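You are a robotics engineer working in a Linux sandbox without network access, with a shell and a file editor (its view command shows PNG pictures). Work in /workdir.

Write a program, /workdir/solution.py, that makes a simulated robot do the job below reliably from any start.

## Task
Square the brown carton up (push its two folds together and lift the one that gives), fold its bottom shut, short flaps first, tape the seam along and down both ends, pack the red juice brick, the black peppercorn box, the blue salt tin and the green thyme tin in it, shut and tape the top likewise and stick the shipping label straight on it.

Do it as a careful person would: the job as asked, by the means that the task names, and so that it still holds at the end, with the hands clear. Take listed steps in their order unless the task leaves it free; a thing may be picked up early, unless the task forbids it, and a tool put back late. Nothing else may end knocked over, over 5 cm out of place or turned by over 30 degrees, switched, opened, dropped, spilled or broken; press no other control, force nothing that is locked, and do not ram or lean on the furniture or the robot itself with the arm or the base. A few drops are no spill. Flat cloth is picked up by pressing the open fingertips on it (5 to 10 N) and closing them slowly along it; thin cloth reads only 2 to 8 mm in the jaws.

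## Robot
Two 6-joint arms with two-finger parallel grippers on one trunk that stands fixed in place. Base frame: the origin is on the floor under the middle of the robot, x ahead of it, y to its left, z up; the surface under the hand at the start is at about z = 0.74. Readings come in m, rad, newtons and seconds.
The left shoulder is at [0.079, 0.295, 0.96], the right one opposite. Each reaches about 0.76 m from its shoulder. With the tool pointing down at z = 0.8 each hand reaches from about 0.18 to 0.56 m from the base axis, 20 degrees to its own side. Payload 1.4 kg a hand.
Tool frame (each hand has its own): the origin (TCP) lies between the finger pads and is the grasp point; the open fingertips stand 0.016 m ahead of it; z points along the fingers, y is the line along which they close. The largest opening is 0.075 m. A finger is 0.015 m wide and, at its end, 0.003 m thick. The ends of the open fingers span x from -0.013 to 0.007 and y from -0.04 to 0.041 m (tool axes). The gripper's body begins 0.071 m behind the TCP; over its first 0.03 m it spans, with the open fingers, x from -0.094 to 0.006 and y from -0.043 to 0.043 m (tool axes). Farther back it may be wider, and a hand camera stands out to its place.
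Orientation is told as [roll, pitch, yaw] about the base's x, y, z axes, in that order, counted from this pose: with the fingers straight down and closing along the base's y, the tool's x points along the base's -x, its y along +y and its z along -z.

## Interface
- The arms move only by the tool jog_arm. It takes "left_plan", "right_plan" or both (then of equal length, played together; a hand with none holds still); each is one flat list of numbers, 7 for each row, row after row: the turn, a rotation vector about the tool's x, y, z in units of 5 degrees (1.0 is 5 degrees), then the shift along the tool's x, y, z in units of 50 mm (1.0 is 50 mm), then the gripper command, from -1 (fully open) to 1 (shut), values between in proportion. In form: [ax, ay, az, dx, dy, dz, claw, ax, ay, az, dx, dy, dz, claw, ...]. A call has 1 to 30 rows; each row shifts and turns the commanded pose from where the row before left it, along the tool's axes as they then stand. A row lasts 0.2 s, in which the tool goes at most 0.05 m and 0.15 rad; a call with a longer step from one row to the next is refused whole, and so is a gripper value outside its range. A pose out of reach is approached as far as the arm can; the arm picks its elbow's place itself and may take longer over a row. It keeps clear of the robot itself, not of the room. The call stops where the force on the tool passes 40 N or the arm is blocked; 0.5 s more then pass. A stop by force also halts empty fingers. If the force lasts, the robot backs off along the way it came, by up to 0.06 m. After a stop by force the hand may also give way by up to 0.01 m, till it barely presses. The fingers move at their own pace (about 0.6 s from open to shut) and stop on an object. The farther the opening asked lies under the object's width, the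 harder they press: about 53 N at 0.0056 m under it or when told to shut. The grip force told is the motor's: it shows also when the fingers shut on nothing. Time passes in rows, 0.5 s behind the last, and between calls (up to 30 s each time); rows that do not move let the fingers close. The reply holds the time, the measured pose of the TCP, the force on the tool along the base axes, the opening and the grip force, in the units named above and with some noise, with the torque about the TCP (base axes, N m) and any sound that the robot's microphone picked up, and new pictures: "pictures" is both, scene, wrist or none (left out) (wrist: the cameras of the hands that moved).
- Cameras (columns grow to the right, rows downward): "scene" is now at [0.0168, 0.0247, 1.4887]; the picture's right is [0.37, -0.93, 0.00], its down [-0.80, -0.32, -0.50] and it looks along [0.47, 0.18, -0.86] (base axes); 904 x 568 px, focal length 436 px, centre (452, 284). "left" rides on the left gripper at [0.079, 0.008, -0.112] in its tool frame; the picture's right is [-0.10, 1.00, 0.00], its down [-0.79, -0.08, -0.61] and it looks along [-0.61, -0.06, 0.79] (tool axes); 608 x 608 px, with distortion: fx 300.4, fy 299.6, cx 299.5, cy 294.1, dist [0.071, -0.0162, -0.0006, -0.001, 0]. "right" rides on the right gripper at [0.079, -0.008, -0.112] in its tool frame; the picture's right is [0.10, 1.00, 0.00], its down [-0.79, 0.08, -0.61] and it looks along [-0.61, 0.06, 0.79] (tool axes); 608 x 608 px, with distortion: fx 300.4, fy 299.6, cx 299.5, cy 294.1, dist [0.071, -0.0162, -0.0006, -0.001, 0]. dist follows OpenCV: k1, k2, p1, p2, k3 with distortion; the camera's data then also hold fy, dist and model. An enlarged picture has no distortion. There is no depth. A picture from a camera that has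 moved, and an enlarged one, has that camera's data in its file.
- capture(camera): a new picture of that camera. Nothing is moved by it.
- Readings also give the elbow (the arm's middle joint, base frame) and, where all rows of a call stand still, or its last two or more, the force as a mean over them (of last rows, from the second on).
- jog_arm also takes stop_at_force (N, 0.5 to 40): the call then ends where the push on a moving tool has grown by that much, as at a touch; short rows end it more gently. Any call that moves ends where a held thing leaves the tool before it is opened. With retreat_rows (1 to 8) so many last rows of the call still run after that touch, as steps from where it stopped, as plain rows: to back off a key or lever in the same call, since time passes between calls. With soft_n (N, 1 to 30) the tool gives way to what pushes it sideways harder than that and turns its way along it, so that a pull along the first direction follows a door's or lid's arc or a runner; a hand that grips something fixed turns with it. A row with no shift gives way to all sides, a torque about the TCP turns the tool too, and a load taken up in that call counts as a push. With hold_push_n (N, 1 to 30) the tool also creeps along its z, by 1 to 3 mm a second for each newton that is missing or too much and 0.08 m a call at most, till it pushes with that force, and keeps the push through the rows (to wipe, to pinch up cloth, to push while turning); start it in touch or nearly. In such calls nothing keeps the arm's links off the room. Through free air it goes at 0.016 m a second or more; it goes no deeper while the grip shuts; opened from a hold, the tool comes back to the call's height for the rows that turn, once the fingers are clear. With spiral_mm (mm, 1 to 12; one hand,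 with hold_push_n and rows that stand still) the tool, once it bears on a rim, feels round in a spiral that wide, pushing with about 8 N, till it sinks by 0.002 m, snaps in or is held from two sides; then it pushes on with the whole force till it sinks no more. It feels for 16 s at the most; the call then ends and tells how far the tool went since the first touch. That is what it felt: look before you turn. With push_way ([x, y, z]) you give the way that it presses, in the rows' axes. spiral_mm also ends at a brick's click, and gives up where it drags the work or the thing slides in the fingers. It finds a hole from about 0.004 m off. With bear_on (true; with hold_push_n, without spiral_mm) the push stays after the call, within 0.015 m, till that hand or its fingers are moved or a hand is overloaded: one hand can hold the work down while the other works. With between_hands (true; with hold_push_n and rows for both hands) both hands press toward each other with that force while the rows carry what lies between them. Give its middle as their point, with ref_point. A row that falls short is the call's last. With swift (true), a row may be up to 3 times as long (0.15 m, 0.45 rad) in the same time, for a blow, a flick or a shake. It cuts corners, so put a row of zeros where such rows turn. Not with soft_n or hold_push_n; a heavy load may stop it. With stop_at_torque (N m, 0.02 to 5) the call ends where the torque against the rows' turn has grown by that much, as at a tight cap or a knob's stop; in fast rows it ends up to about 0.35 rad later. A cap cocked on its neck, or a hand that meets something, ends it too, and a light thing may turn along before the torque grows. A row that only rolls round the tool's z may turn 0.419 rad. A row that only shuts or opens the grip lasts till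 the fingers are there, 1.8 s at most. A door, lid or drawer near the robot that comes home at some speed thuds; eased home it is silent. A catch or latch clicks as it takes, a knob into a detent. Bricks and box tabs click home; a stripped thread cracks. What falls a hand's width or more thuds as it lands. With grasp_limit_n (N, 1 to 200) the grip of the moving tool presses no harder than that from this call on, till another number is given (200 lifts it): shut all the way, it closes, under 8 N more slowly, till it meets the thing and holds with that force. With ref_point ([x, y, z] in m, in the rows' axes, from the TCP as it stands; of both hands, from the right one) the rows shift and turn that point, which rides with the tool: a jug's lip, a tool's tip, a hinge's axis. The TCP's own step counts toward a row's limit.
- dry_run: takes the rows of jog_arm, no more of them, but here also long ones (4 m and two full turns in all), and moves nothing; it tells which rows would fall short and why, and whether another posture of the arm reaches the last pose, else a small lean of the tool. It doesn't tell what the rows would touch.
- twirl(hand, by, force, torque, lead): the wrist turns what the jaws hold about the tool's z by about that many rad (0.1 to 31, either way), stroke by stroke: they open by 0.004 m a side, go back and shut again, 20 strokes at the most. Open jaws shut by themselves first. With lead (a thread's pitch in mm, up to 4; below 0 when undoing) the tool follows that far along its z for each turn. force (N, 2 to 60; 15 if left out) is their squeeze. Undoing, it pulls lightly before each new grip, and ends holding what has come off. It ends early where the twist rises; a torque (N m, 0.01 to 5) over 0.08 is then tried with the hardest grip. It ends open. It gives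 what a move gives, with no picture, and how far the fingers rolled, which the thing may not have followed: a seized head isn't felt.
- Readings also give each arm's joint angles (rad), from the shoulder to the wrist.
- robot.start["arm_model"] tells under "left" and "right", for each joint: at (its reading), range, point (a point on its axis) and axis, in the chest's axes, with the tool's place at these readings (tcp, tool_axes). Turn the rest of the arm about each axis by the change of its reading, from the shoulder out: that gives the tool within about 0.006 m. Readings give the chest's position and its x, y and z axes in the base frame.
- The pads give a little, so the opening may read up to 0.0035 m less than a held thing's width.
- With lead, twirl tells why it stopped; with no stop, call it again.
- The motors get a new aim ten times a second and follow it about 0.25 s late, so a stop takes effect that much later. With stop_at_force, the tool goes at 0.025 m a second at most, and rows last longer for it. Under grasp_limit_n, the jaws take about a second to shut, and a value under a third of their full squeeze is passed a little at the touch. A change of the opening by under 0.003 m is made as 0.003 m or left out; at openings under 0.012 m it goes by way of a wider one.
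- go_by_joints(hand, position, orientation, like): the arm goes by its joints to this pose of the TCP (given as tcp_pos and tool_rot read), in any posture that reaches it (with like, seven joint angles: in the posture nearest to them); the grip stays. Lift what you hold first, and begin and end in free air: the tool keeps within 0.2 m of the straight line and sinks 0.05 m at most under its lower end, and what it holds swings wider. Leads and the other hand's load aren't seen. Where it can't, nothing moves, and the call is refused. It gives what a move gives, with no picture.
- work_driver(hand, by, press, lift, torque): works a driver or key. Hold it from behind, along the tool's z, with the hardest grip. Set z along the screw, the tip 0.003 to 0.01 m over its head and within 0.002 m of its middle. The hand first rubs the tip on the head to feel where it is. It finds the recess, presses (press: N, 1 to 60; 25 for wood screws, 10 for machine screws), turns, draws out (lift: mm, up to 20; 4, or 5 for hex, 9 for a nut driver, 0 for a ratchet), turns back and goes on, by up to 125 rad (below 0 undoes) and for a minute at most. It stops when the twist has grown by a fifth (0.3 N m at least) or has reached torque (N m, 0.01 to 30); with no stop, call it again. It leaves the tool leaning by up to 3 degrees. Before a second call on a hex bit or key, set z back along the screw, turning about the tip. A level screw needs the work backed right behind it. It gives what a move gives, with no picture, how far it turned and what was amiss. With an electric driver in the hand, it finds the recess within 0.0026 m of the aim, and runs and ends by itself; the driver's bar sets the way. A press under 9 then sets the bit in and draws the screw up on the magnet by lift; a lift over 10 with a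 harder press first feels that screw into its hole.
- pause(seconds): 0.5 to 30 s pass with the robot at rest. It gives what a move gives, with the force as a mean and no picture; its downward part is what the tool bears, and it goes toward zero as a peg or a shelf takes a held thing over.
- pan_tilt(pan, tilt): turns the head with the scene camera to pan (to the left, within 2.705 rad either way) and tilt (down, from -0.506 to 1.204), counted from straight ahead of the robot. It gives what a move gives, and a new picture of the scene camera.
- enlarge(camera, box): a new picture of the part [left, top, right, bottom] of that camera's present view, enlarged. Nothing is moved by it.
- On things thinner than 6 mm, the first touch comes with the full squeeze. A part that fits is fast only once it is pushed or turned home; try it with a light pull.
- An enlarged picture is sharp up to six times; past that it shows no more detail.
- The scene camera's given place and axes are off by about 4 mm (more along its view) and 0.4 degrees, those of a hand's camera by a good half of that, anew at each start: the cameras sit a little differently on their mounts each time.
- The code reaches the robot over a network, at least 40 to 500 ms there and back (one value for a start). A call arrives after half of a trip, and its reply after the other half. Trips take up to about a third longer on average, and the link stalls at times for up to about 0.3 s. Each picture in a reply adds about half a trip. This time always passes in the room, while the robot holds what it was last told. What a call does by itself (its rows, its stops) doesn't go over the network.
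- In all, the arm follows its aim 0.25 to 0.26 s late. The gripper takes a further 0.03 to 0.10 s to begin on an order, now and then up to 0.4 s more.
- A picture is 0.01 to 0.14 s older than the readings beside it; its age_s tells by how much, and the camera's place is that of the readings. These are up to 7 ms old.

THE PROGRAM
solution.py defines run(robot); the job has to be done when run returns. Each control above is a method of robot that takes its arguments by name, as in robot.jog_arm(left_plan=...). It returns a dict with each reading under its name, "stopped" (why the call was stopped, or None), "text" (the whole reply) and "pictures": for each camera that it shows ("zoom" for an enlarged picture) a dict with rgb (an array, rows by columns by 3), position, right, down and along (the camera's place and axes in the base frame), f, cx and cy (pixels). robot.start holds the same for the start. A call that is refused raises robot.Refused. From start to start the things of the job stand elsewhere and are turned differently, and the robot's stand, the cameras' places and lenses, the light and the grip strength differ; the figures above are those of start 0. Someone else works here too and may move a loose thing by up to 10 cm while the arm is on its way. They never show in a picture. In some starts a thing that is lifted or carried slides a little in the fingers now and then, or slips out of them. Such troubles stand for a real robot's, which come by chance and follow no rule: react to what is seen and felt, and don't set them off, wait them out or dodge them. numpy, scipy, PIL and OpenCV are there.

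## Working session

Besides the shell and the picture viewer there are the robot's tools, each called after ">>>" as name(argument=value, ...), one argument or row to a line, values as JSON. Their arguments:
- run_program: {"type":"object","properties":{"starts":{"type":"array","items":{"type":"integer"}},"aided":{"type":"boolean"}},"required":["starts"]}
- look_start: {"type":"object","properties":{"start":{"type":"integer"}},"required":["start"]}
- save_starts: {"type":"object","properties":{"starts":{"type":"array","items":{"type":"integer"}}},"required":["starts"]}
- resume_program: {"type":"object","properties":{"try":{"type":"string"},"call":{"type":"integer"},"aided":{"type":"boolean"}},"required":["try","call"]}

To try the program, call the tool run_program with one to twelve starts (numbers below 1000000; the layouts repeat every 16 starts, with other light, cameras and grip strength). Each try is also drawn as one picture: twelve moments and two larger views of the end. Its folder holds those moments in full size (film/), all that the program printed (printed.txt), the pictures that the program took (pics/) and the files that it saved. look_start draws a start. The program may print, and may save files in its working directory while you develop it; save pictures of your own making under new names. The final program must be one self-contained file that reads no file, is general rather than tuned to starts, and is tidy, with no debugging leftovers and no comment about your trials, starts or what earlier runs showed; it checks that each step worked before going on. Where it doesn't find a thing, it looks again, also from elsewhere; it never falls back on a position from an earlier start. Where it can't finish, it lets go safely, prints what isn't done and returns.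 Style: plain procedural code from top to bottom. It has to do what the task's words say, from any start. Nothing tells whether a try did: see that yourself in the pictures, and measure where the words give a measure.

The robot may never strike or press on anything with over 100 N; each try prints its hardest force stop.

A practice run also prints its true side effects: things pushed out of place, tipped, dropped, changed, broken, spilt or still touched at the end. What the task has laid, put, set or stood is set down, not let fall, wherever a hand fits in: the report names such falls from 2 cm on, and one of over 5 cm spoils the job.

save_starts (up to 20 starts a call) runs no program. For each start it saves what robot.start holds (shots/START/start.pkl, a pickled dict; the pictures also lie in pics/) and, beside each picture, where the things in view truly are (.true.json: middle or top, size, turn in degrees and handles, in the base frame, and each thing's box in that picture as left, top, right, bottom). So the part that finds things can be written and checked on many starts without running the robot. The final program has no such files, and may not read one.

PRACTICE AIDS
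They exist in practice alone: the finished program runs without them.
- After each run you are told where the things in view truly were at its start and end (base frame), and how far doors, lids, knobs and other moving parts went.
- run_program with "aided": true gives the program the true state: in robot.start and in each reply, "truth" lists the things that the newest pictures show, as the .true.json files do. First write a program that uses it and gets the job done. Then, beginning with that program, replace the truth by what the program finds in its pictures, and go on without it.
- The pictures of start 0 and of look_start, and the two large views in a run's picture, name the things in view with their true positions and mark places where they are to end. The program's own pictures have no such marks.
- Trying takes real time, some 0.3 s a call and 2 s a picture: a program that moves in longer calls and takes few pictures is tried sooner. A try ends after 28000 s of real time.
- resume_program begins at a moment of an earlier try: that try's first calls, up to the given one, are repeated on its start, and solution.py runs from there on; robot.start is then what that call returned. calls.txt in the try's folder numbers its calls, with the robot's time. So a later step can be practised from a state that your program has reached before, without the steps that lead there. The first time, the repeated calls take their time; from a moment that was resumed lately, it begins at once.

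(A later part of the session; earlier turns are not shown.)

```bash
cd /workdir && cat src/c_find.py
```

```text
# ---- the things, and where they are
LENGTH, WIDTH, HEIGHT, FLAP, BOARD = 0.21, 0.15, 0.106, 0.0755, 0.0035
LABEL = V(0.114, 0.076)
ITEMS = {'red juice brick': V(0.085, 0.048, 0.036), 'blue salt tin': V(0.052, 0.052, 0.04), 'green thyme tin': V(0.046, 0.046, 0.038), 'black peppercorn box': V(0.068, 0.044, 0.03)}
def offset(*p): return frame(np.eye(3), p)
def panels(K, skew=np.pi / 2, flaps=np.zeros((2, 4))):
    """The carton's boards as boxes: 4 walls (front, left, back, right), their bottom flaps, their top flaps."""
    d = V(-np.cos(skew), np.sin(skew), 0) * WIDTH / 2
    ring = [-X * LENGTH / 2 - d, X * LENGTH / 2 - d, X * LENGTH / 2 + d, -X * LENGTH / 2 + d]
    walls, lids = [], [[], []]
    for i in range(4):
        p, q = ring[i], ring[(i + 1) % 4]; u = unit(q - p); out = V(u[1], -u[0], 0); mid = (p + q + out * BOARD) / 2; h = HEIGHT / 2 - 0.004 * (i % 2)
        walls.append(box(K @ frame(np.transpose([u, Z, out]), mid), norm(q - p), 2 * h, BOARD))
        for end, up in enumerate((-1, 1)):
            c, s = np.cos(flaps[end][i]), np.sin(flaps[end][i]); v = c * up * Z - s * out
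            lids[end].append(box(K @ frame(np.transpose([u, v, c * up * out + s * Z]), mid + up * h * Z + v * FLAP / 2), norm(q - p) - 0.006, FLAP, BOARD))
    return walls + lids[0] + lids[1]
def lying(C, skew):
    """The frame of the carton lying on its front wall. C is that wall's frame: x toward the top flaps, y toward the left fold."""
    R = C[:3, [1, 2, 0]]
    return frame(R, C[:3, 3] + BOARD * Z + R @ V(-np.cos(skew), np.sin(skew), 0) * WIDTH / 2)
TOP = box(offset(0, 0, -0.012), 0.7, 0.95, 0.024)
LEAFLET = box(frame(ry(-60 * D), (0.076, 0, 0.132)), 0.305, 0.42, 0.003)
ROLL, HANDLE = box(offset(0.0345, 0.0075, 0), 0.108, 0.108, 0.048), box(offset(-0.089, -0.017, 0), 0.125, 0.019, 0.028)
SHEET = box(offset(0, -WIDTH / 2, 0.005), HEIGHT + 2 * FLAP, LENGTH + WIDTH, 0.01)
# For each kind: its colour, its height, its plates to scan for, its bodies, the turns to try, its obstacles.
KINDS = {'table': ('grey', 0, [TOP], solids([TOP]), np.arange(-60, 61, 2.5), [box(offset(0, 0, -0.1), 4, 4, 0.2), box(offset(0, 0.625, 0), 4, 0.3, 4), box(offset(0.5, 0, 0), 0.3, 4, 4), box(offset(0, -1.005, 0), 0.7, 1, 0.085)]),
         'leaflet': ('white', 0, [LEAFLET], solids([LEAFLET]), np.arange(-30, 31, 5), [LEAFLET, box(offset(0.14, 0, 0.08), 0.1, 0.42, 0.16)]),
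         'label': ('white', 0.075, [box(np.eye(4), *LABEL, 0)], solids([box(np.eye(4), *LABEL, 0.0005)]), np.arange(-60, 61, 8), [box(offset(0.026, 0, -0.0375), 0.118, 0.12, 0.075), box(offset(-0.045, 0, 0), 0.024, 0.1, 0.004)]),
         'gun': ('brown', 0.029, [ROLL, HANDLE], solids([ROLL], CYLINDER) + solids([HANDLE]), np.arange(0, 360, 6),
                 [box(offset(0.0345, 0.0075, 0), 0.11, 0.11, 0.058), box(offset(0.12, -0.03, 0), 0.07, 0.065, 0.058), box(offset(-0.09, -0.017, 0), 0.13, 0.024, 0.034)]),
         'carton': ('brown', 0, [SHEET], solids(panels(lying(np.eye(4), 2 * D), 2 * D)), np.arange(-90, 90, 4), [SHEET])}
def item_kinds(name):
    """The ways in which an item can rest on the table, the upright one first."""
    colour, size = name.split()[0], ITEMS[name]; round_ = name.endswith('tin')
    for R in (np.eye(3), rx(90 * D), ry(90 * D))[:3 - round_]:
        whole = box(np.eye(4), *np.abs(R @ size)); turns = [0] if round_ and R[2, 2] > 0.5 else np.arange(0, 180, 15)
        yield colour, whole[1][2], [whole], solids([box(frame(R, 0 * Z), *size)], CYLINDER if round_ else CORNERS), np.array(turns), [whole]
def set_thing(name, T, kind=None):
    S['kind'][name] = kind = kind or S['kind'][name]; S['at'][name] = T = T if len(kind[4]) > 1 else offset(*T[:3, 3]); S['things'][name] = [(T @ B, half) for B, half in kind[5]]
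def slots_show(pics, C):
    """How dark the slots between the flat carton's flaps are, if it lies in this frame."""
    lines = at(C, np.array([[(x * side, LENGTH / 2 - WIDTH + y, 0.012) for y in np.arange(-0.012, 0.0121, 0.001)] for x in np.arange(0.065, 0.12, 0.005) for side in (1, -1)]))
    light = np.vstack([sample(np.where(pic['hidden'], np.nan, tone(pic, 'white')), pixel(pic, lines), np.nan) for pic in pics])
    return np.nansum(np.median(light, 1) - light.min(1)) / max(np.isfinite(light).all(1).sum(), 1)
def without_others(name, pics):
    """These pictures with the other things hidden that stand up from the table."""
    others = [b for n in S['at'] if n not in (name, 'table') for b in solids(S['things'][n])]
    return [dict(pic, hidden=pic['hidden'] | paint(pic, others)) for pic in pics]
def kinds(name): return list(item_kinds(name)) if name in ITEMS else [KINDS[name]]
def likely(kind, pics, T, half):
    """The few frames in this rectangle where a thing of this kind is most likely to be, and how far off they may be."""
    colour, height, plates, _, turns, _ = kind; margin = np.clip(max(half[1] for _, half in plates) / 8, 0.009, 0.02)
    return scan(pics, colour, plates, spread_over(frame(T[:3, :3], V(*T[:2, 3], TABLE + height)), half, margin), turns * D + heading(T[:3, 0]), margin), margin
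def find(name, pics, T, half):
    """Search this rectangle for a thing: its frame, the share of its outline that is seen to fit, and its kind."""
    best = None, 0, None; pics = without_others(name, pics); half_turn = frame(rz(np.pi), -WIDTH * Y)
    doubts = {'carton': [half_turn], 'table': [offset(-0.05, 0, 0), offset(0.05, 0, 0)]}.get(name, [])
    for kind in kinds(name):
        frames, margin = likely(kind, pics, T, half)
        for G, slack in itertools.product(frames + [G @ T for G in frames for T in doubts], (1.3 * margin, 2.2 * margin)):
            G, share = refine(pics, kind[0], kind[3], G, slack)
            if share > best[1] + 0.2 * (kind is not best[2]) and (name != 'carton' or slots_show(pics, G) > slots_show(pics, G @ half_turn)): best = G, share, kind
    return best
def views(hand, point, near, far, count=100000):
    """Free postures in which the hand's camera sees this point from between these distances."""
    Q = S['rng'].uniform(LOW + V(0.5, 0.7, 0.6, 0.1, 0.15, 0.1), HIGH - V(0.9, 0.6, 0.3, 0.1, 0.15, 0.1), (count, 6))
    T = fk(hand, Q) @ S['mount'][hand]; v = point - T[:, :3, 3]; d = norm(v); v = unit(v)
    ok = (d > near) & (d < far) & (dot(v, T[:, :3, 2]) > np.cos(26 * D)) & (v[:, 2] < -0.55) & (dot(v, T[:, :3, 1]) < 0.1)
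    ok &= np.min([box_gap(S['things']['plate'][0], point - v * d[:, None] * t) for t in np.linspace(0.2, 1, 9)], 0) > 0.03; Q = Q[ok]
    return Q[gap(hand, Q) > 0.05]
def look_at(point):
    """A picture of this point from the nearer hand's camera, clear of the fingers, or none."""
    hand = min(HANDS, key=lambda hand: norm(point - BASE[hand])); Q = views(hand, point, 0.25, 0.45)
    if not len(Q): return []
    T = fk(hand, Q) @ S['mount'][hand]; v = unit(point - T[:, :3, 3])
    travel(hand, Q[(norm(Q - S['aim'][hand]) * 0.1 + v[:, 2] + 1.5 * dot(v, T[:, :3, 1])).argmin()], 0.075, room=0.04)
    pic = look(hand); park(hand)
    return [pic]
def park(*hands):
    """Bring these hands, or both, out of the head's view of the table."""
    def park_one(hand):
        Q = np.array([(turn if hand == 'left' else -turn, back, 1.5, 1.25, 0, 0) for turn in (0.3, 0.15, 0, -0.15) for back in (-0.35, -0.55, -0.75)])
        q = Q[np.minimum(gap(hand, Q, skip=['arm']), 0.045).argmax() if 'table' in S['at'] else 7]
        if norm(q - S['aim'][hand]) > 0.05: travel(hand, q)
    for hand in [hand for hand in hands or HANDS if attempt(park_one, hand)]: park_one(hand)
def looks(pics):
    """These pictures, then pictures with the head turned, then pictures of the table from the hands."""
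    yield list(pics) or [look('scene')]
    park(); yield [turn_head(S['pan'] + turn, 1.1) for turn in (0.6, -0.6)] + [turn_head(S['pan'])]
    for x, y in ((-0.15, -0.3), (-0.2, 0.3), (0.1, -0.1), (-0.2, 0), (0.1, 0.3)) * ('table' in S['at']):
        pics = look_at(at(S['at']['table'], x, y, 0))
        if pics: yield pics
def middle_of(name):
    """The middle of a thing, and how far it reaches from there."""
    P = np.vstack([at(T, points) for T, points in solids(S['things'][name])]); middle = (P.min(0) + P.max(0)) / 2
    return middle, norm(P - middle).max()
SEEN = {'table': 0.45, 'leaflet': 0.35, 'carton': 0.4, 'label': 0.7, 'gun': 0.75}
def hunt(name, pics=()):
    """Search for a thing all over the table; a small one is made sure of in a close-up."""
    T, half = (S['at']['table'], TOP[1] - 0.03) if name != 'table' and 'table' in S['at'] else (place(0.45, -0.15, 0), V(0.35, 0.4))
    for pics in looks(pics):
        for G in likely(kinds(name)[0], without_others(name, pics), T, half)[0] if name in (*ITEMS, 'gun') and 'q' not in pics[0] else [None]:
            G, share, kind = find(name, pics, T, half) if G is None else find(name, [close_up(G[:3, 3], 0.1 if name in ITEMS else 0.18)], G, V(0.036, 0.036))
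            if share > 0.3 and ('q' in pics[0] or name in (*ITEMS, 'gun') and share < SEEN.get(name, 0.6)): G, share, kind = find(name, look_at(G[:3, 3]) or pics, G, V(0.08, 0.08))
            P('  hunt', name, round(share, 2))  # dev
            if share > SEEN.get(name, 0.6):
                versus(name, G)  # dev
                return set_thing(name, G, kind)
    raise Failed('the %s is not to be seen' % name)
def check(name, pics, slack=0.012, part=0.85):
    """Fit a thing near its last place; gives whether it is still there."""
    colour, _, _, bodies, _, _ = S['kind'][name]; T, share = refine(without_others(name, pics), colour, bodies, S['at'][name], slack, part)
    there = share > min(SEEN.get(name, 1), 0.6, part + 0.08)
    if there: set_thing(name, T)
    versus(name, T, '%.2f' % share)  # dev
    draw(pics[0], [[(T @ B, p) for B, p in bodies]], 'fit_%03d_%s.jpg' % (S['n'], name.split()[0]))  # dev
    return there
def in_view(name, pic):
    """Whether little hides a thing's last place in this picture."""
    return sample(without_others(name, [pic])[0]['hidden'], pixel(pic, np.vstack([at(S['at'][name] @ B, points) for B, points in S['kind'][name][3]])), 1).mean() <= 0.25
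def watch():
    """Look whether the loose things in view are still in their places, and find those that are not."""
    pic = look('scene'); pic['hidden'] |= paint(pic, solids(S['things']['carton']))
    for name in [name for name in S['at'] if name in (*ITEMS, 'gun') and in_view(name, pic)]:
        colour, _, _, bodies, _, _ = S['kind'][name]; T = S['at'][name]; G, share = refine(without_others(name, [pic]), colour, bodies, T, 0.01, 0.5)
        if share < 0.5 or norm((G - T)[:3, 3]) > 0.008:
            P('  watch', name, round(share, 2), np.round((G - T)[:3, 3], 3))  # dev
            locate(name)
def locate(name):
    """Measure closely where a thing is, and search for it if it is not at its last place."""
    for _ in range(3):
        middle, size = middle_of(name)
        if check(name, [close_up(middle, size + 0.03)]): return
        pics = look_at(middle)
        if pics and check(name, pics, 0.025): return
        hunt(name)
    raise Failed('the %s cannot be made out' % name)
def calibrate_head():
    """Learn how the head's camera sits on its mount, from pictures of the flat carton with the head turned several ways."""
    C = S['at']['carton']; middle = at(C, SHEET[0][:3, 3]); bodies = KINDS['carton'][3]; pics = []
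    for turn, tilt in ((0.6, 1.0), (0, 0.75), (-0.6, 1.0), (0, 1.2)):
        turn_head(heading(middle) + turn, tilt); pics.append(close_up(middle, 0.2))
    spread = np.r_[[0.35 * D] * 3, 0.003, 0.003, 0.005, 0.02, 0.02, 0.1]
    x, share = fit_outline(pics, 'brown', lambda x: [(slid(C, x[6:]) @ B, points) for B, points in bodies], np.zeros(9), spread, (24, 12, 6, 4, 4), lambda x, pic: pic['told'] @ nudge(x[:6]))
    if share > 0.5: S['head'] = x[:6]; set_thing('carton', slid(C, x[6:]))
    P('head', round(share, 2), np.round(x[:3] / D, 2), np.round(x[3:6] * 1e3, 1))  # dev
    turn_head(S['pan'])
    return share > 0.5
ARM_SPREAD = np.r_[V(1, 1, 1, 2.5, 2.5, 2.5) * D, [0.07] * 6, [0.6 * D] * 3, [0.006] * 3, [0.25 * D] * 3, [0.002] * 3]
def calibrate(hand, count=14):
    """Learn where the arm truly stands, from pictures of the flat carton that its camera takes in many postures."""
    C = S['at']['carton']; bodies = [(C @ B, points) for B, points in KINDS['carton'][3]]; mount = S['mount'][hand]
    Q = views(hand, at(C, SHEET[0][:3, 3]), 0.27, 0.42, 300000); stops, pics = list(Q[:1]), []
    while len(stops) < min(count, len(Q)): stops.append(Q[np.min([norm((Q - q) * V(2, 2, 2, 1, 1, 0.7)) for q in stops], 0).argmax()])
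    while stops:
        travel(hand, stops.pop(np.argmin([norm(q - S['aim'][hand]) for q in stops])), 0.075, room=0.04); pics.append(look(hand))
    park(hand)
    x, share = fit_outline(pics, 'brown', lambda x: bodies, np.zeros(24), ARM_SPREAD, (40, 40, 24, 12, 6, 4), lambda x, pic: links(hand, pic['q'], x)[0] @ mount @ nudge(x[18:]))
    P('calibrated', hand, len(Q), round(share, 2), np.round(x[:6] / D, 1), np.round(x[6:12], 2), np.round(x[12:15] / D, 1), np.round(x[15:18] * 1e3))  # dev
    if share > 0.5: S['fix'][hand] = x
    return share > 0.5
def survey():
    """Find the table and all that is on it, and learn the cameras' and the arms' errors."""
    S['pan'] = 0; S['things']['unseen'] = [box(offset(0, 0, TABLE), 3, 3, 0.08)]; park()
    hunt('carton', [turn_head(pan) for pan in (0.5, -0.6, 0)]); S['pan'] = heading(S['at']['carton'][:3, 3]) / 2
    if not any(calibrate_head() or hunt('carton') for _ in range(3)): raise Failed('the head does not agree with its camera')
    pics = [turn_head(S['pan'] + turn) for turn in (0.5, -0.5, 0)]
    for name in ('table', 'leaflet', 'label'): hunt(name, pics)
    for hand in HANDS:
        for attempt in range(3):
            locate('carton'); before = S['at']['carton']; good = calibrate(hand); locate('carton')
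            if good and norm((S['at']['carton'] - before)[:3, 3]) < 0.005: break
        else: raise Failed('the %s arm does not agree with its camera' % hand)
    for name in ('gun', *ITEMS): hunt(name)
    del S['things']['unseen']; S['home'] = dict(S['at']); set_carton(lying(S['at']['carton'], 2 * D), 2 * D, np.zeros((2, 4)))
```

```bash
cd /workdir && cat src/h_pack.py src/i_label.py
```

```text
# ---- packing
FLOOR = TABLE + 2 * BOARD + 0.001
SLOTS = {'red juice brick': (-0.05, 0.034), 'black peppercorn box': (-0.05, -0.034), 'blue salt tin': (0.035, 0.034), 'green thyme tin': (0.035, -0.034)}
def bending_ways(K, flaps, i, angle):
    boards = panels(K, S['skew'], flaps); F, half = boards.pop(8 + (i + 2) % 4)
    steps = [turned(flaps, 1, {i: a}) for a in np.linspace(flaps[1, i], angle * D, 9)]
    def way(*how):
        T = pinch(half[0], *how)
        return [shifted(T, -0.05 * T[:3, 2]), T]
    R, rating = pick('right', F, ways(way, (1, -1), (120, 105, 135), half[0] - V(0.012, 0.027), (1, -1)), 0.012, width=0.03, skip=['arm'], carton=boards); yield R, rating, steps
    pitches = [(p, q) for p in (0, -10, -20, -30) for q in (-20, -30)]
    L, rating = sweep('left', K, i, steps, 0.02, 0.058, pitches, ROLLS, (0, -0.02, 0.02), R, V(-0.04, 0, 0.13) if i % 2 else V(0, 0, 0.09), -1); yield L, rating, steps
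def bend_flap(i, angle):
    """Hold the carton by the opposite top flap, and bend this one outward to this angle, from which it springs back."""
    K = S['K']; ((above, hold), _, steps), (L, _, _) = best(*bending_ways(K, S['flaps'], i, angle))
    pinch_flap('right', above, hold); travel('left', L[0], 0.02); follow(K, {'left': (i, L, 0.02, 5 if i % 2 else 7)}, steps, hold, -1)
    go('left', L[-3], L[-4], L[-5], L[-1]); push('right', hold, 0 * Z); jaws('right', 0.03); go('right', above)
    set_carton(K, S['skew'], turned(steps[-1], 1, {i: angle / 2 * D}))
def bend(i, angle):
    work(lambda: bend_flap(i, angle), lambda: measure(1, some_flaps(1, [i], 10)) and S['flaps'][1, i] < -25 * D)
def item_grip(half, grasp, turn=0):
    """The hand's pose in an item's frame: the jaws close along its y, on its upper part."""
    lean, along, twist = grasp
    return frame(rz(turn * D), 0 * Z) @ tool(lean, twist, 180, (half[0] - half[1]) * along, 0, half[2] - 0.017)
def item_balls(half): return np.column_stack([np.vstack([CORNERS, CORNERS[::2] * V(1, 0, 1), CORNERS[::2] * V(0, 1, 1)]) * (half - 0.006), np.full(16, 0.006)])
def jaws_for(half): return min(2 * half[1] + 0.022, 0.075)
# A grasp is the fingers' lean, their place along the item and their twist; the awkward ones only serve to move an item.
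GRASPS = [(lean, 0.5, 0) for lean in (0, 8, 15, 22, -8, 32)]
AWKWARD = [(lean, along, twist) for twist in (0, 14, -14) for along in (0.5, -1) for lean in (-24, 15, 28, 40)]
def taking_way(name, G, grasp, hand='left'):
    """The best way down onto this item in this frame, by this grasp."""
    half = S['things'][name][0][1]; turns = range(0, 360, 20) if abs(half[0] - half[1]) < 0.001 else (0, 180)
    return pick(hand, G, ways(lambda t: [shifted(item_grip(half, grasp, t), z * Z) for z in (0.08, 0)], turns), 0.008, width=jaws_for(half), skip=[name])
def take_item(name, grasp, hand='left'):
    G, half = S['things'][name][0]; (_, grip), _ = best(taking_way(name, G, grasp, hand))[0]
    take(hand, name, inv(G) @ grip, jaws_for(half), 2 * half[1], 10); carry(hand, inv(item_grip(half, grasp)), item_balls(half)); S['load'][hand] = Z, 0 * Z
    go(hand, shifted(pose(hand), 0.08 * Z))
def any_grasp(name, G):
    """The best grasp and hand for this item in this frame, and their rating."""
    choices = [(grasp, hand) for hand in HANDS for grasp in GRASPS + AWKWARD]
    return search(lambda how: [taking_way(name, G, *how)[1]], choices, np.arange(len(choices)) * 0.005)
def shoving_way(name, step, hand):
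    """The best way for the shut fingers to push an item by this step."""
    G, half = S['things'][name][0]; u = unit(step); behind = V(*G[:2, 3], TABLE + 0.014) - u * dot(np.abs(u @ G[:3, :3]), half); out = heading(behind - BASE[hand]) / D
    points = behind - 0.014 * u + 0.07 * Z, behind - 0.014 * u, behind + step, behind + step - 0.01 * u + 0.07 * Z
    options = ways(lambda lean, turn, camera: [tool(lean, out + turn, camera, p) for p in points], (10, 25, 40, 52), (0, 35, -35), (180, 135, -135, 90, -90))
    return pick(hand, np.eye(4), options, 0.006, width=0, skip=[name])
def shove(name):
    """Push an item that cannot be gripped where it lies along the table, to where it can."""
    G, half = S['things'][name][0]; choices = [(far * level(a * D), hand) for far in (0.04, 0.08, 0.12) for a in range(0, 360, 15) for hand in HANDS]
    def rate(how):
        T = shifted(G, how[0]); yield min(inside(T[:3, 3]) - 0.04, clearance([(shifted(G, t * how[0]), half) for t in (0.33, 0.67, 1)], name) + 0.004) / 0.008
        yield shoving_way(name, *how)[1]
        yield any_grasp(name, T)[1]
    step, hand = search(rate, choices, [3 * norm(step) for step, _ in choices])[0]; (above, behind, *on), _ = best(shoving_way(name, step, hand))[0]
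    P('  shove', name, hand, np.round(step, 3))  # dev
    travel(hand, above, 0); go(hand, shifted(behind, 0.015 * Z)); servo(hand, behind, limit=5); go(hand, *on, speed=0.04); set_thing(name, shifted(G, step)); park(); locate(name)
# About where the carton will stand open for packing.
PACKING = place(0.44, -0.03, 160 * D) @ offset(0, 0, HEIGHT / 2 + BOARD)
def handy(name, G):
    """How well an item in this frame can be taken while the carton stands open for packing."""
    things = S['things']; S['things'] = dict(things, carton=panels(PACKING, 90 * D, V((90, 90, 90, 90), (-45, -52, 0, 0)) * D))
    rating = min(box_gap(b, G[:3, 3]) for b in S['things']['carton']) / 0.08, max(taking_way(name, G, grasp)[1] for grasp in GRASPS); S['things'] = things
    return min(rating)
def clear_items():
    """Move the items that the carton would be in the way of later on."""
    for name in ITEMS:
        if handy(name, S['things'][name][0][0]) < 0.5: move_item(name, PACKING)
def move_item(name, work):
    """Set an item down on a free spot, far from the place of the work."""
    def carry_item():
        locate(name)
        if any_grasp(name, S['things'][name][0][0])[1] < 0: shove(name)
        G, half = S['things'][name][0]; grasp, hand = any_grasp(name, G)[0]
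        def rate(T):
            yield min(inside(T[:3, 3]) - 0.04, clearance([(shifted(T, half[2] * Z), half), (T, half)], name) - 0.015) / 0.02
            yield taking_way(name, T, grasp, hand)[1]
            yield handy(name, T)
        points = [p for p in spread_over(S['at']['table'] @ offset(0, 0, half[2]), TOP[1], 0.025) if 0.22 < norm((p - BASE['left'])[:2]) < 0.56 and p[0] > 0.2]
        spots = [frame(rz(heading(p - BASE['left']) + turn), p) for turn in (0, 0.6, -0.6)[:1 + 2 * int(half[0] > half[1])] for p in points]
        goal = search(rate, spots, [0.5 - min(norm((T - work)[:2, 3]), 0.5) for T in spots])[0]; (_, down), _ = best(taking_way(name, goal, grasp, hand))[0]
        P('  item', name, hand, np.round(G[:2, 3], 3), np.round(goal[:2, 3], 3), grasp)  # dev
        take_item(name, grasp, hand); _, G, T = S['taken'][hand]; S['taken'][hand] = name, down @ inv(T) @ G, down; put_back(hand)
    def seen():
        park(); locate(name)
        return True
    persist(carry_item, seen, 4, strict=True)
def plan_room(rate, choices, prices):
    """The best choice, its rating, and the items that have to be moved for it, if that helps much."""
    choice, rating = search(rate, choices, prices); items = {name: S['things'].pop(name) for name in ITEMS if name in S['things'] and rating < 0.75}; in_the_way = []
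    other, better = search(rate, choices, prices) if items else (choice, rating)
    if better > rating + 0.25:
        choice, rating = other, better
        for name in items:
            S['things'][name] = items[name]
            if search(rate, [choice], [0])[1] < rating - 0.15: in_the_way.append(name); del S['things'][name]
    S['things'].update(items)
    return choice, rating, in_the_way
def make_room(rate, choices, prices):
    """The best of these frames for the carton and its rating, with the items moved out of its way."""
    choice, rating, in_the_way = plan_room(rate, choices, prices)
    for name in in_the_way: move_item(name, choice)
    return choice, rating
def floor(): return frame(rz(heading(np.sign(S['K'][0, 0]) * S['K'][:3, 0])), V(*S['K'][:2, 3], FLOOR))
def slots(name):
    """The places for an item, on the carton's floor or on what is packed, and their prices; its own corner is cheapest."""
    own = V(*SLOTS[name], 0); free = [V(x, y, 0) for x in (-0.065, -0.05, -0.025, 0, 0.02, 0.035, 0.05, 0.065) for y in (0.034, -0.034)]
    tops = [at(inv(floor()), at(T, 0, 0, half[2])) for T, half in S['packed'].values() if T[2, 3] < FLOOR + 0.03]
    return free + tops, [(norm(p - own) > 0) * 0.3 + norm(p - own) for p in free] + [0.55] * len(tops)
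def packing_ways(name, grasp, slot):
    """The best way to take this item by this grasp, and to set it on this place in the carton."""
    G, half = S['things'][name][0]; grip = item_grip(half, grasp)
    yield taking_way(name, G, grasp)
    def way(tilt, pitch, turn, du, lean):
        T = frame(rx(tilt * D) @ ry(pitch * D) @ rz(turn * D), slot + V(du, 0, half[2] + 0.015)) @ grip; entry, mouth = tool(lean, 0, 180, -0.06, 0, 0.207), tool(lean, 0, 180, -0.02, 0, 0.152)
        over = shifted(T, V(0, -T[1, 2] * 0.03, 0.04))
        return [entry, mouth, between(mouth, over, 0.6), over, T]
    options = ways(way, np.copysign(V(12, 17, 22), slot[1]), (0, 6, -6, 12), (0, 10, -10), (0, 0.006, -0.006), (15, 25)); carry('left', inv(grip), item_balls(half))
    rated = pick('left', floor(), options, 0.01, width=2 * half[1] + 0.008, skip=[name]); carry('left', None, None)
    yield rated
def put_in(name):
    """Take an item gently with the left hand, and set it down in its corner of the carton."""
    def plan(): return search(lambda a: (r for _, r in packing_ways(name, a, slot)), GRASPS, np.arange(len(GRASPS)) * 0.02)
    def fit(slot): return search(lambda a: [list(packing_ways(name, a, slot))[1][1]], GRASPS[:3], np.arange(3) * 0.1)[1]
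    def lower():
        go('left', way[1]); servo('left', way[1], 1); go('left', *way[2:4], speed=0.08); servo('left', way[3], limit=6)
        go('left', way[4], speed=0.05); push('left', shifted(way[4], -0.012 * Z), -3 * Z); T = pose('left') @ inv(item_grip(half, grasp))
        loc(np.eye(4), name)  # dev
        if T[2, 3] > FLOOR + slot[2] + half[2] + 0.022 or opening('left') < half[1]: raise Failed('the %s does not get to the bottom' % name)
        release('left', 2 * half[1] + 0.01); S['packed'][name] = frame(rz(heading(T[:3, 0])), V(*T[:2, 3], FLOOR + slot[2] + half[2])), half
        P('   item', TR.get(name), np.round(T[:3, 3], 3))  # dev
    locate(name); slot = search(lambda slot: [fit(slot) + 0.75], *slots(name))[0]; room = fit(slot); grasp, rating = plan()
    P('  slot', name, slot, round(room, 2))  # dev
    if rating < min(0.5, room - 0.25): move_item(name, S['K']); grasp, rating = plan()
    _, (way, _) = best(*packing_ways(name, grasp, slot)); half = S['things'][name][0][1]
    take_item(name, grasp); travel('left', way[0], speed=0.15); trouble = attempt(lower)
    go('left', *[T for T in way[:0:-1] if T[2, 3] > tip('left')[2] - 0.015], way[0])
    if trouble: raise Failed(trouble)
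# The items' red and blue against their green, as logarithms, beyond those of the card.
TINTS = {None: (0, 0), 'red juice brick': (0.7, 0.3), 'black peppercorn box': (-0.2, 0.28), 'blue salt tin': (-0.55, 0.6), 'green thyme tin': (-0.5, 0)}
def seen_inside(pic):
    """The boxes round the items that show on the carton's floor."""
    F = floor() @ offset(-0.09, -0.07, 0); grid = np.stack(np.meshgrid(np.arange(180), np.arange(140), [34]), -1)[:, :, 0] / 1000; found = {}
    tint = np.log(sample(cv2.GaussianBlur(pic['rgb'], (0, 0), 1.5), pixel(pic, at(F, grid))) + 4); tint = tint[..., ::2] - tint[..., 1:2]; tint -= np.median(tint, (0, 1))
    nearest = norm(tint[:, :, None] - np.array(list(TINTS.values()))).argmin(-1); taken = np.zeros(nearest.shape, np.uint8)
    for name in ITEMS:
        mask = np.uint8(cv2.blur(np.float32(nearest == list(TINTS).index(name)) * (1 - taken), (15, 15)) > 0.4)
        for rim in cv2.findContours(mask, cv2.RETR_EXTERNAL, cv2.CHAIN_APPROX_SIMPLE)[0]:
            if cv2.contourArea(rim) < 650: continue
            middle, size, turn = cv2.minAreaRect(rim); height = ITEMS[name][2]; cv2.drawContours(taken, [rim], -1, 1, cv2.FILLED); cv2.drawContours(taken, [rim], -1, 1, 7)
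            found[name] = box(F @ frame(rz(turn * D), V(*middle, height * 500) / 1000), *V(*size) / 1000, height)
    return found
def is_packed(name):
    """Look into the carton, and note where the items have come to lie."""
    park(); seen = seen_inside(close_up(S['K'][:3, 3], 0.14))
    P('  inside', *[(n[:3], np.round(at(inv(floor()), T[:3, 3])[:2], 3), np.round(half[:2] * 2, 3)) for n, (T, half) in seen.items()])  # dev
    for n in seen.keys() & {name, *S['packed']}:
        if n not in S['packed'] or S['packed'][n][0][2, 3] < FLOOR + 0.045: S['packed'][n] = seen[n]; S['at'].pop(n, None); S['things'].pop(n, None)
    S['things']['packed'] = list(S['packed'].values())
    return measure() and name in S['packed']
def pack():
    """Spread the top flaps that are in the way, and put the items in."""
    S['packed'] = {}; bend(sides(S['K'], (0, 2))[0], -85); bend(ends(S['K'])[0], -110)
    mark('spread')  # dev
    for name in SLOTS: work(lambda: put_in(name), lambda: is_packed(name))
    del S['things']['packed']
# ---- the label
def label_grip(lean, slant, camera, x, z):
    """A pose in the label's frame with the jaws on its near end, slanted to its length."""
    return tool(lean, slant, camera, 0.016 - LABEL[0] / 2 + x, 0, z)
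def label_spot():
    """The frame that the label is to have on the left half of the top."""
    return seam(S['K']) @ frame(rz(np.pi), -0.032 * Y)
def label_ways(slant, camera):
    """The left hand's ways to peel the label off and to lay it down, far end first."""
    free = LABEL[0] - 0.016; peel = (-0.045, 0), (0, 0), (-0.005, 0.03), (-0.03, 0.09)
    lay = [(free - np.sqrt(free ** 2 - min(z, 0.05) ** 2), z) for z in (0.075, 0.05, 0.035, 0.02, 0.006)] + [(-0.04, 0.015)]
    yield pick('left', S['at']['label'], ways(lambda lean: [label_grip(lean, slant, camera, *p) for p in peel], (70, 65, 60, 52)), 0.01, width=0.03, touch=['label'])
    yield pick('left', label_spot(), ways(lambda lean: [label_grip(lean, slant, camera, *p) for p in lay], (62, 56, 50)), 0.006, width=0, touch=['carton'])
def dabs(*places):
    """The right hand's poses over and on these places of the label."""
    options = ways(lambda lean, toward, camera: [tool(lean, toward, camera, x, y, z) for x, y in places for z in (0.025, 0)], (12, 5), (90, 45, 0, 135), range(0, 360, 45))
    return best(pick('right', label_spot(), options, 0.015, width=0.03, touch=['carton']))[0][0].reshape(-1, 2, 4, 4)
def lay_label():
    """Peel the label off its feeder, lay it on the carton, and hold it there while the fingers let go."""
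    locate('label'); S['things']['label'].pop()
    grips = list(itertools.product(range(-45, 46, 5), (90, -90))); slant, camera = search(lambda how: (r for _, r in label_ways(*how)), grips, [abs(slant) / 60 for slant, _ in grips])[0]
    ((near, grip, *lift), _), ((above, *lay, off), _) = best(*label_ways(slant, camera))
    travel('left', near, 0.03); servo('left', near); was = S['at']['label']; pic = close_up(was[:3, 3], 0.1)
    if in_view('label', pic) and (not check('label', [pic], 0.012, 0.5) or norm((S['at']['label'] - was)[:3, 3]) > 0.006): raise Failed('the label is not where it was')
    del S['things']['label'][1:]; go('left', grip, speed=0.05); servo('left', grip, limit=5); jaws('left', 0); go('left', *lift, speed=0.06)
    lab('lifted')  # dev
    carry('left', np.eye(4), np.array([(x, 0, z, 0.03) for x in (-0.015, 0.015) for z in (0.04, 0.07)])); travel('left', above, speed=0.15); carry('left', None, None); servo('left', above)
    lab('above')  # dev
    if check('label', [close_up(was[:3, 3], 0.1)]): raise Failed('the label has stayed on its feeder')
    R = axes(above[:3, 2], label_spot()[:3, :3] @ level((90 + slant) * D))[:, [2, 0, 1]] @ ry(5 * D) @ rz(-slant * D); held = frame(R, tip('left')) @ offset(LABEL[0] / 2 - 0.016, 0, 0)
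    T, share = refine([close_up(held[:3, 3], 0.12)], 'white', KINDS['label'][3], held, 0.02, 0.5)
    P('  label held', round(share, 2), np.round(at(inv(held), T[:3, 3]), 3), round(heading((inv(held) @ T)[:3, 0]) / D, 1))  # dev
    if share > 0.6: *lay, off = held @ inv(T) @ np.array([*lay, off])
    go('left', *lay, speed=0.04); servo('left', lay[-1], limit=5); (over, hold), = dabs((0.035, 0))
    lab('laid')  # dev
    travel('right', over, 0.03); servo('right', shifted(hold, 0.012 * Z)); push('right', hold, -6 * Z)
    play({'left': bear('left', shifted(lay[-1], 0.004 * Z))}, widths={'left': 0.014}); go('left', off, speed=0.04); park('left'); lift_off('right', hold, 0.03 * Z)
    lab('free')  # dev
def label_lies():
    """Look whether the label lies straight on the top."""
    measure(); goal = label_spot(); T, share = refine([close_up(goal[:3, 3], 0.14)], 'white', KINDS['label'][3], goal, 0.02)
    P('  label lies', round(share, 2), np.round(at(inv(goal), T[:3, 3]), 3), round(heading((inv(goal) @ T)[:3, 0]) / D, 1))  # dev
    return share > 0.5 and norm((T - goal)[:3, 0]) < 10 * D
def stick_label():
    persist(lay_label, label_lies); spots = dabs(*[(x, y) for x in (0.035, 0, -0.035) for y in (0.015, -0.015)]); travel('right', spots[0][0], 0.03)
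    for over, on in spots: go('right', over); push('right', on, -5 * Z); push('right', over, 0 * Z)
    lab('dabbed')  # dev
    if not label_lies(): raise Failed('the label does not lie straight')
def lab(tag):  # dev
    T = label_spot(); t = truth().get('shipping label')
    P('   label', tag, t and (np.round(at(inv(T), t['centre']), 3), round(t['yaw'] + 90 - heading(T[:3, 0]) / D), t['tilt'], t['foot_top_z']), 'tip', np.round(at(inv(T), tip('left')), 3), np.round(felt('left'), 1), opening('left'))
```

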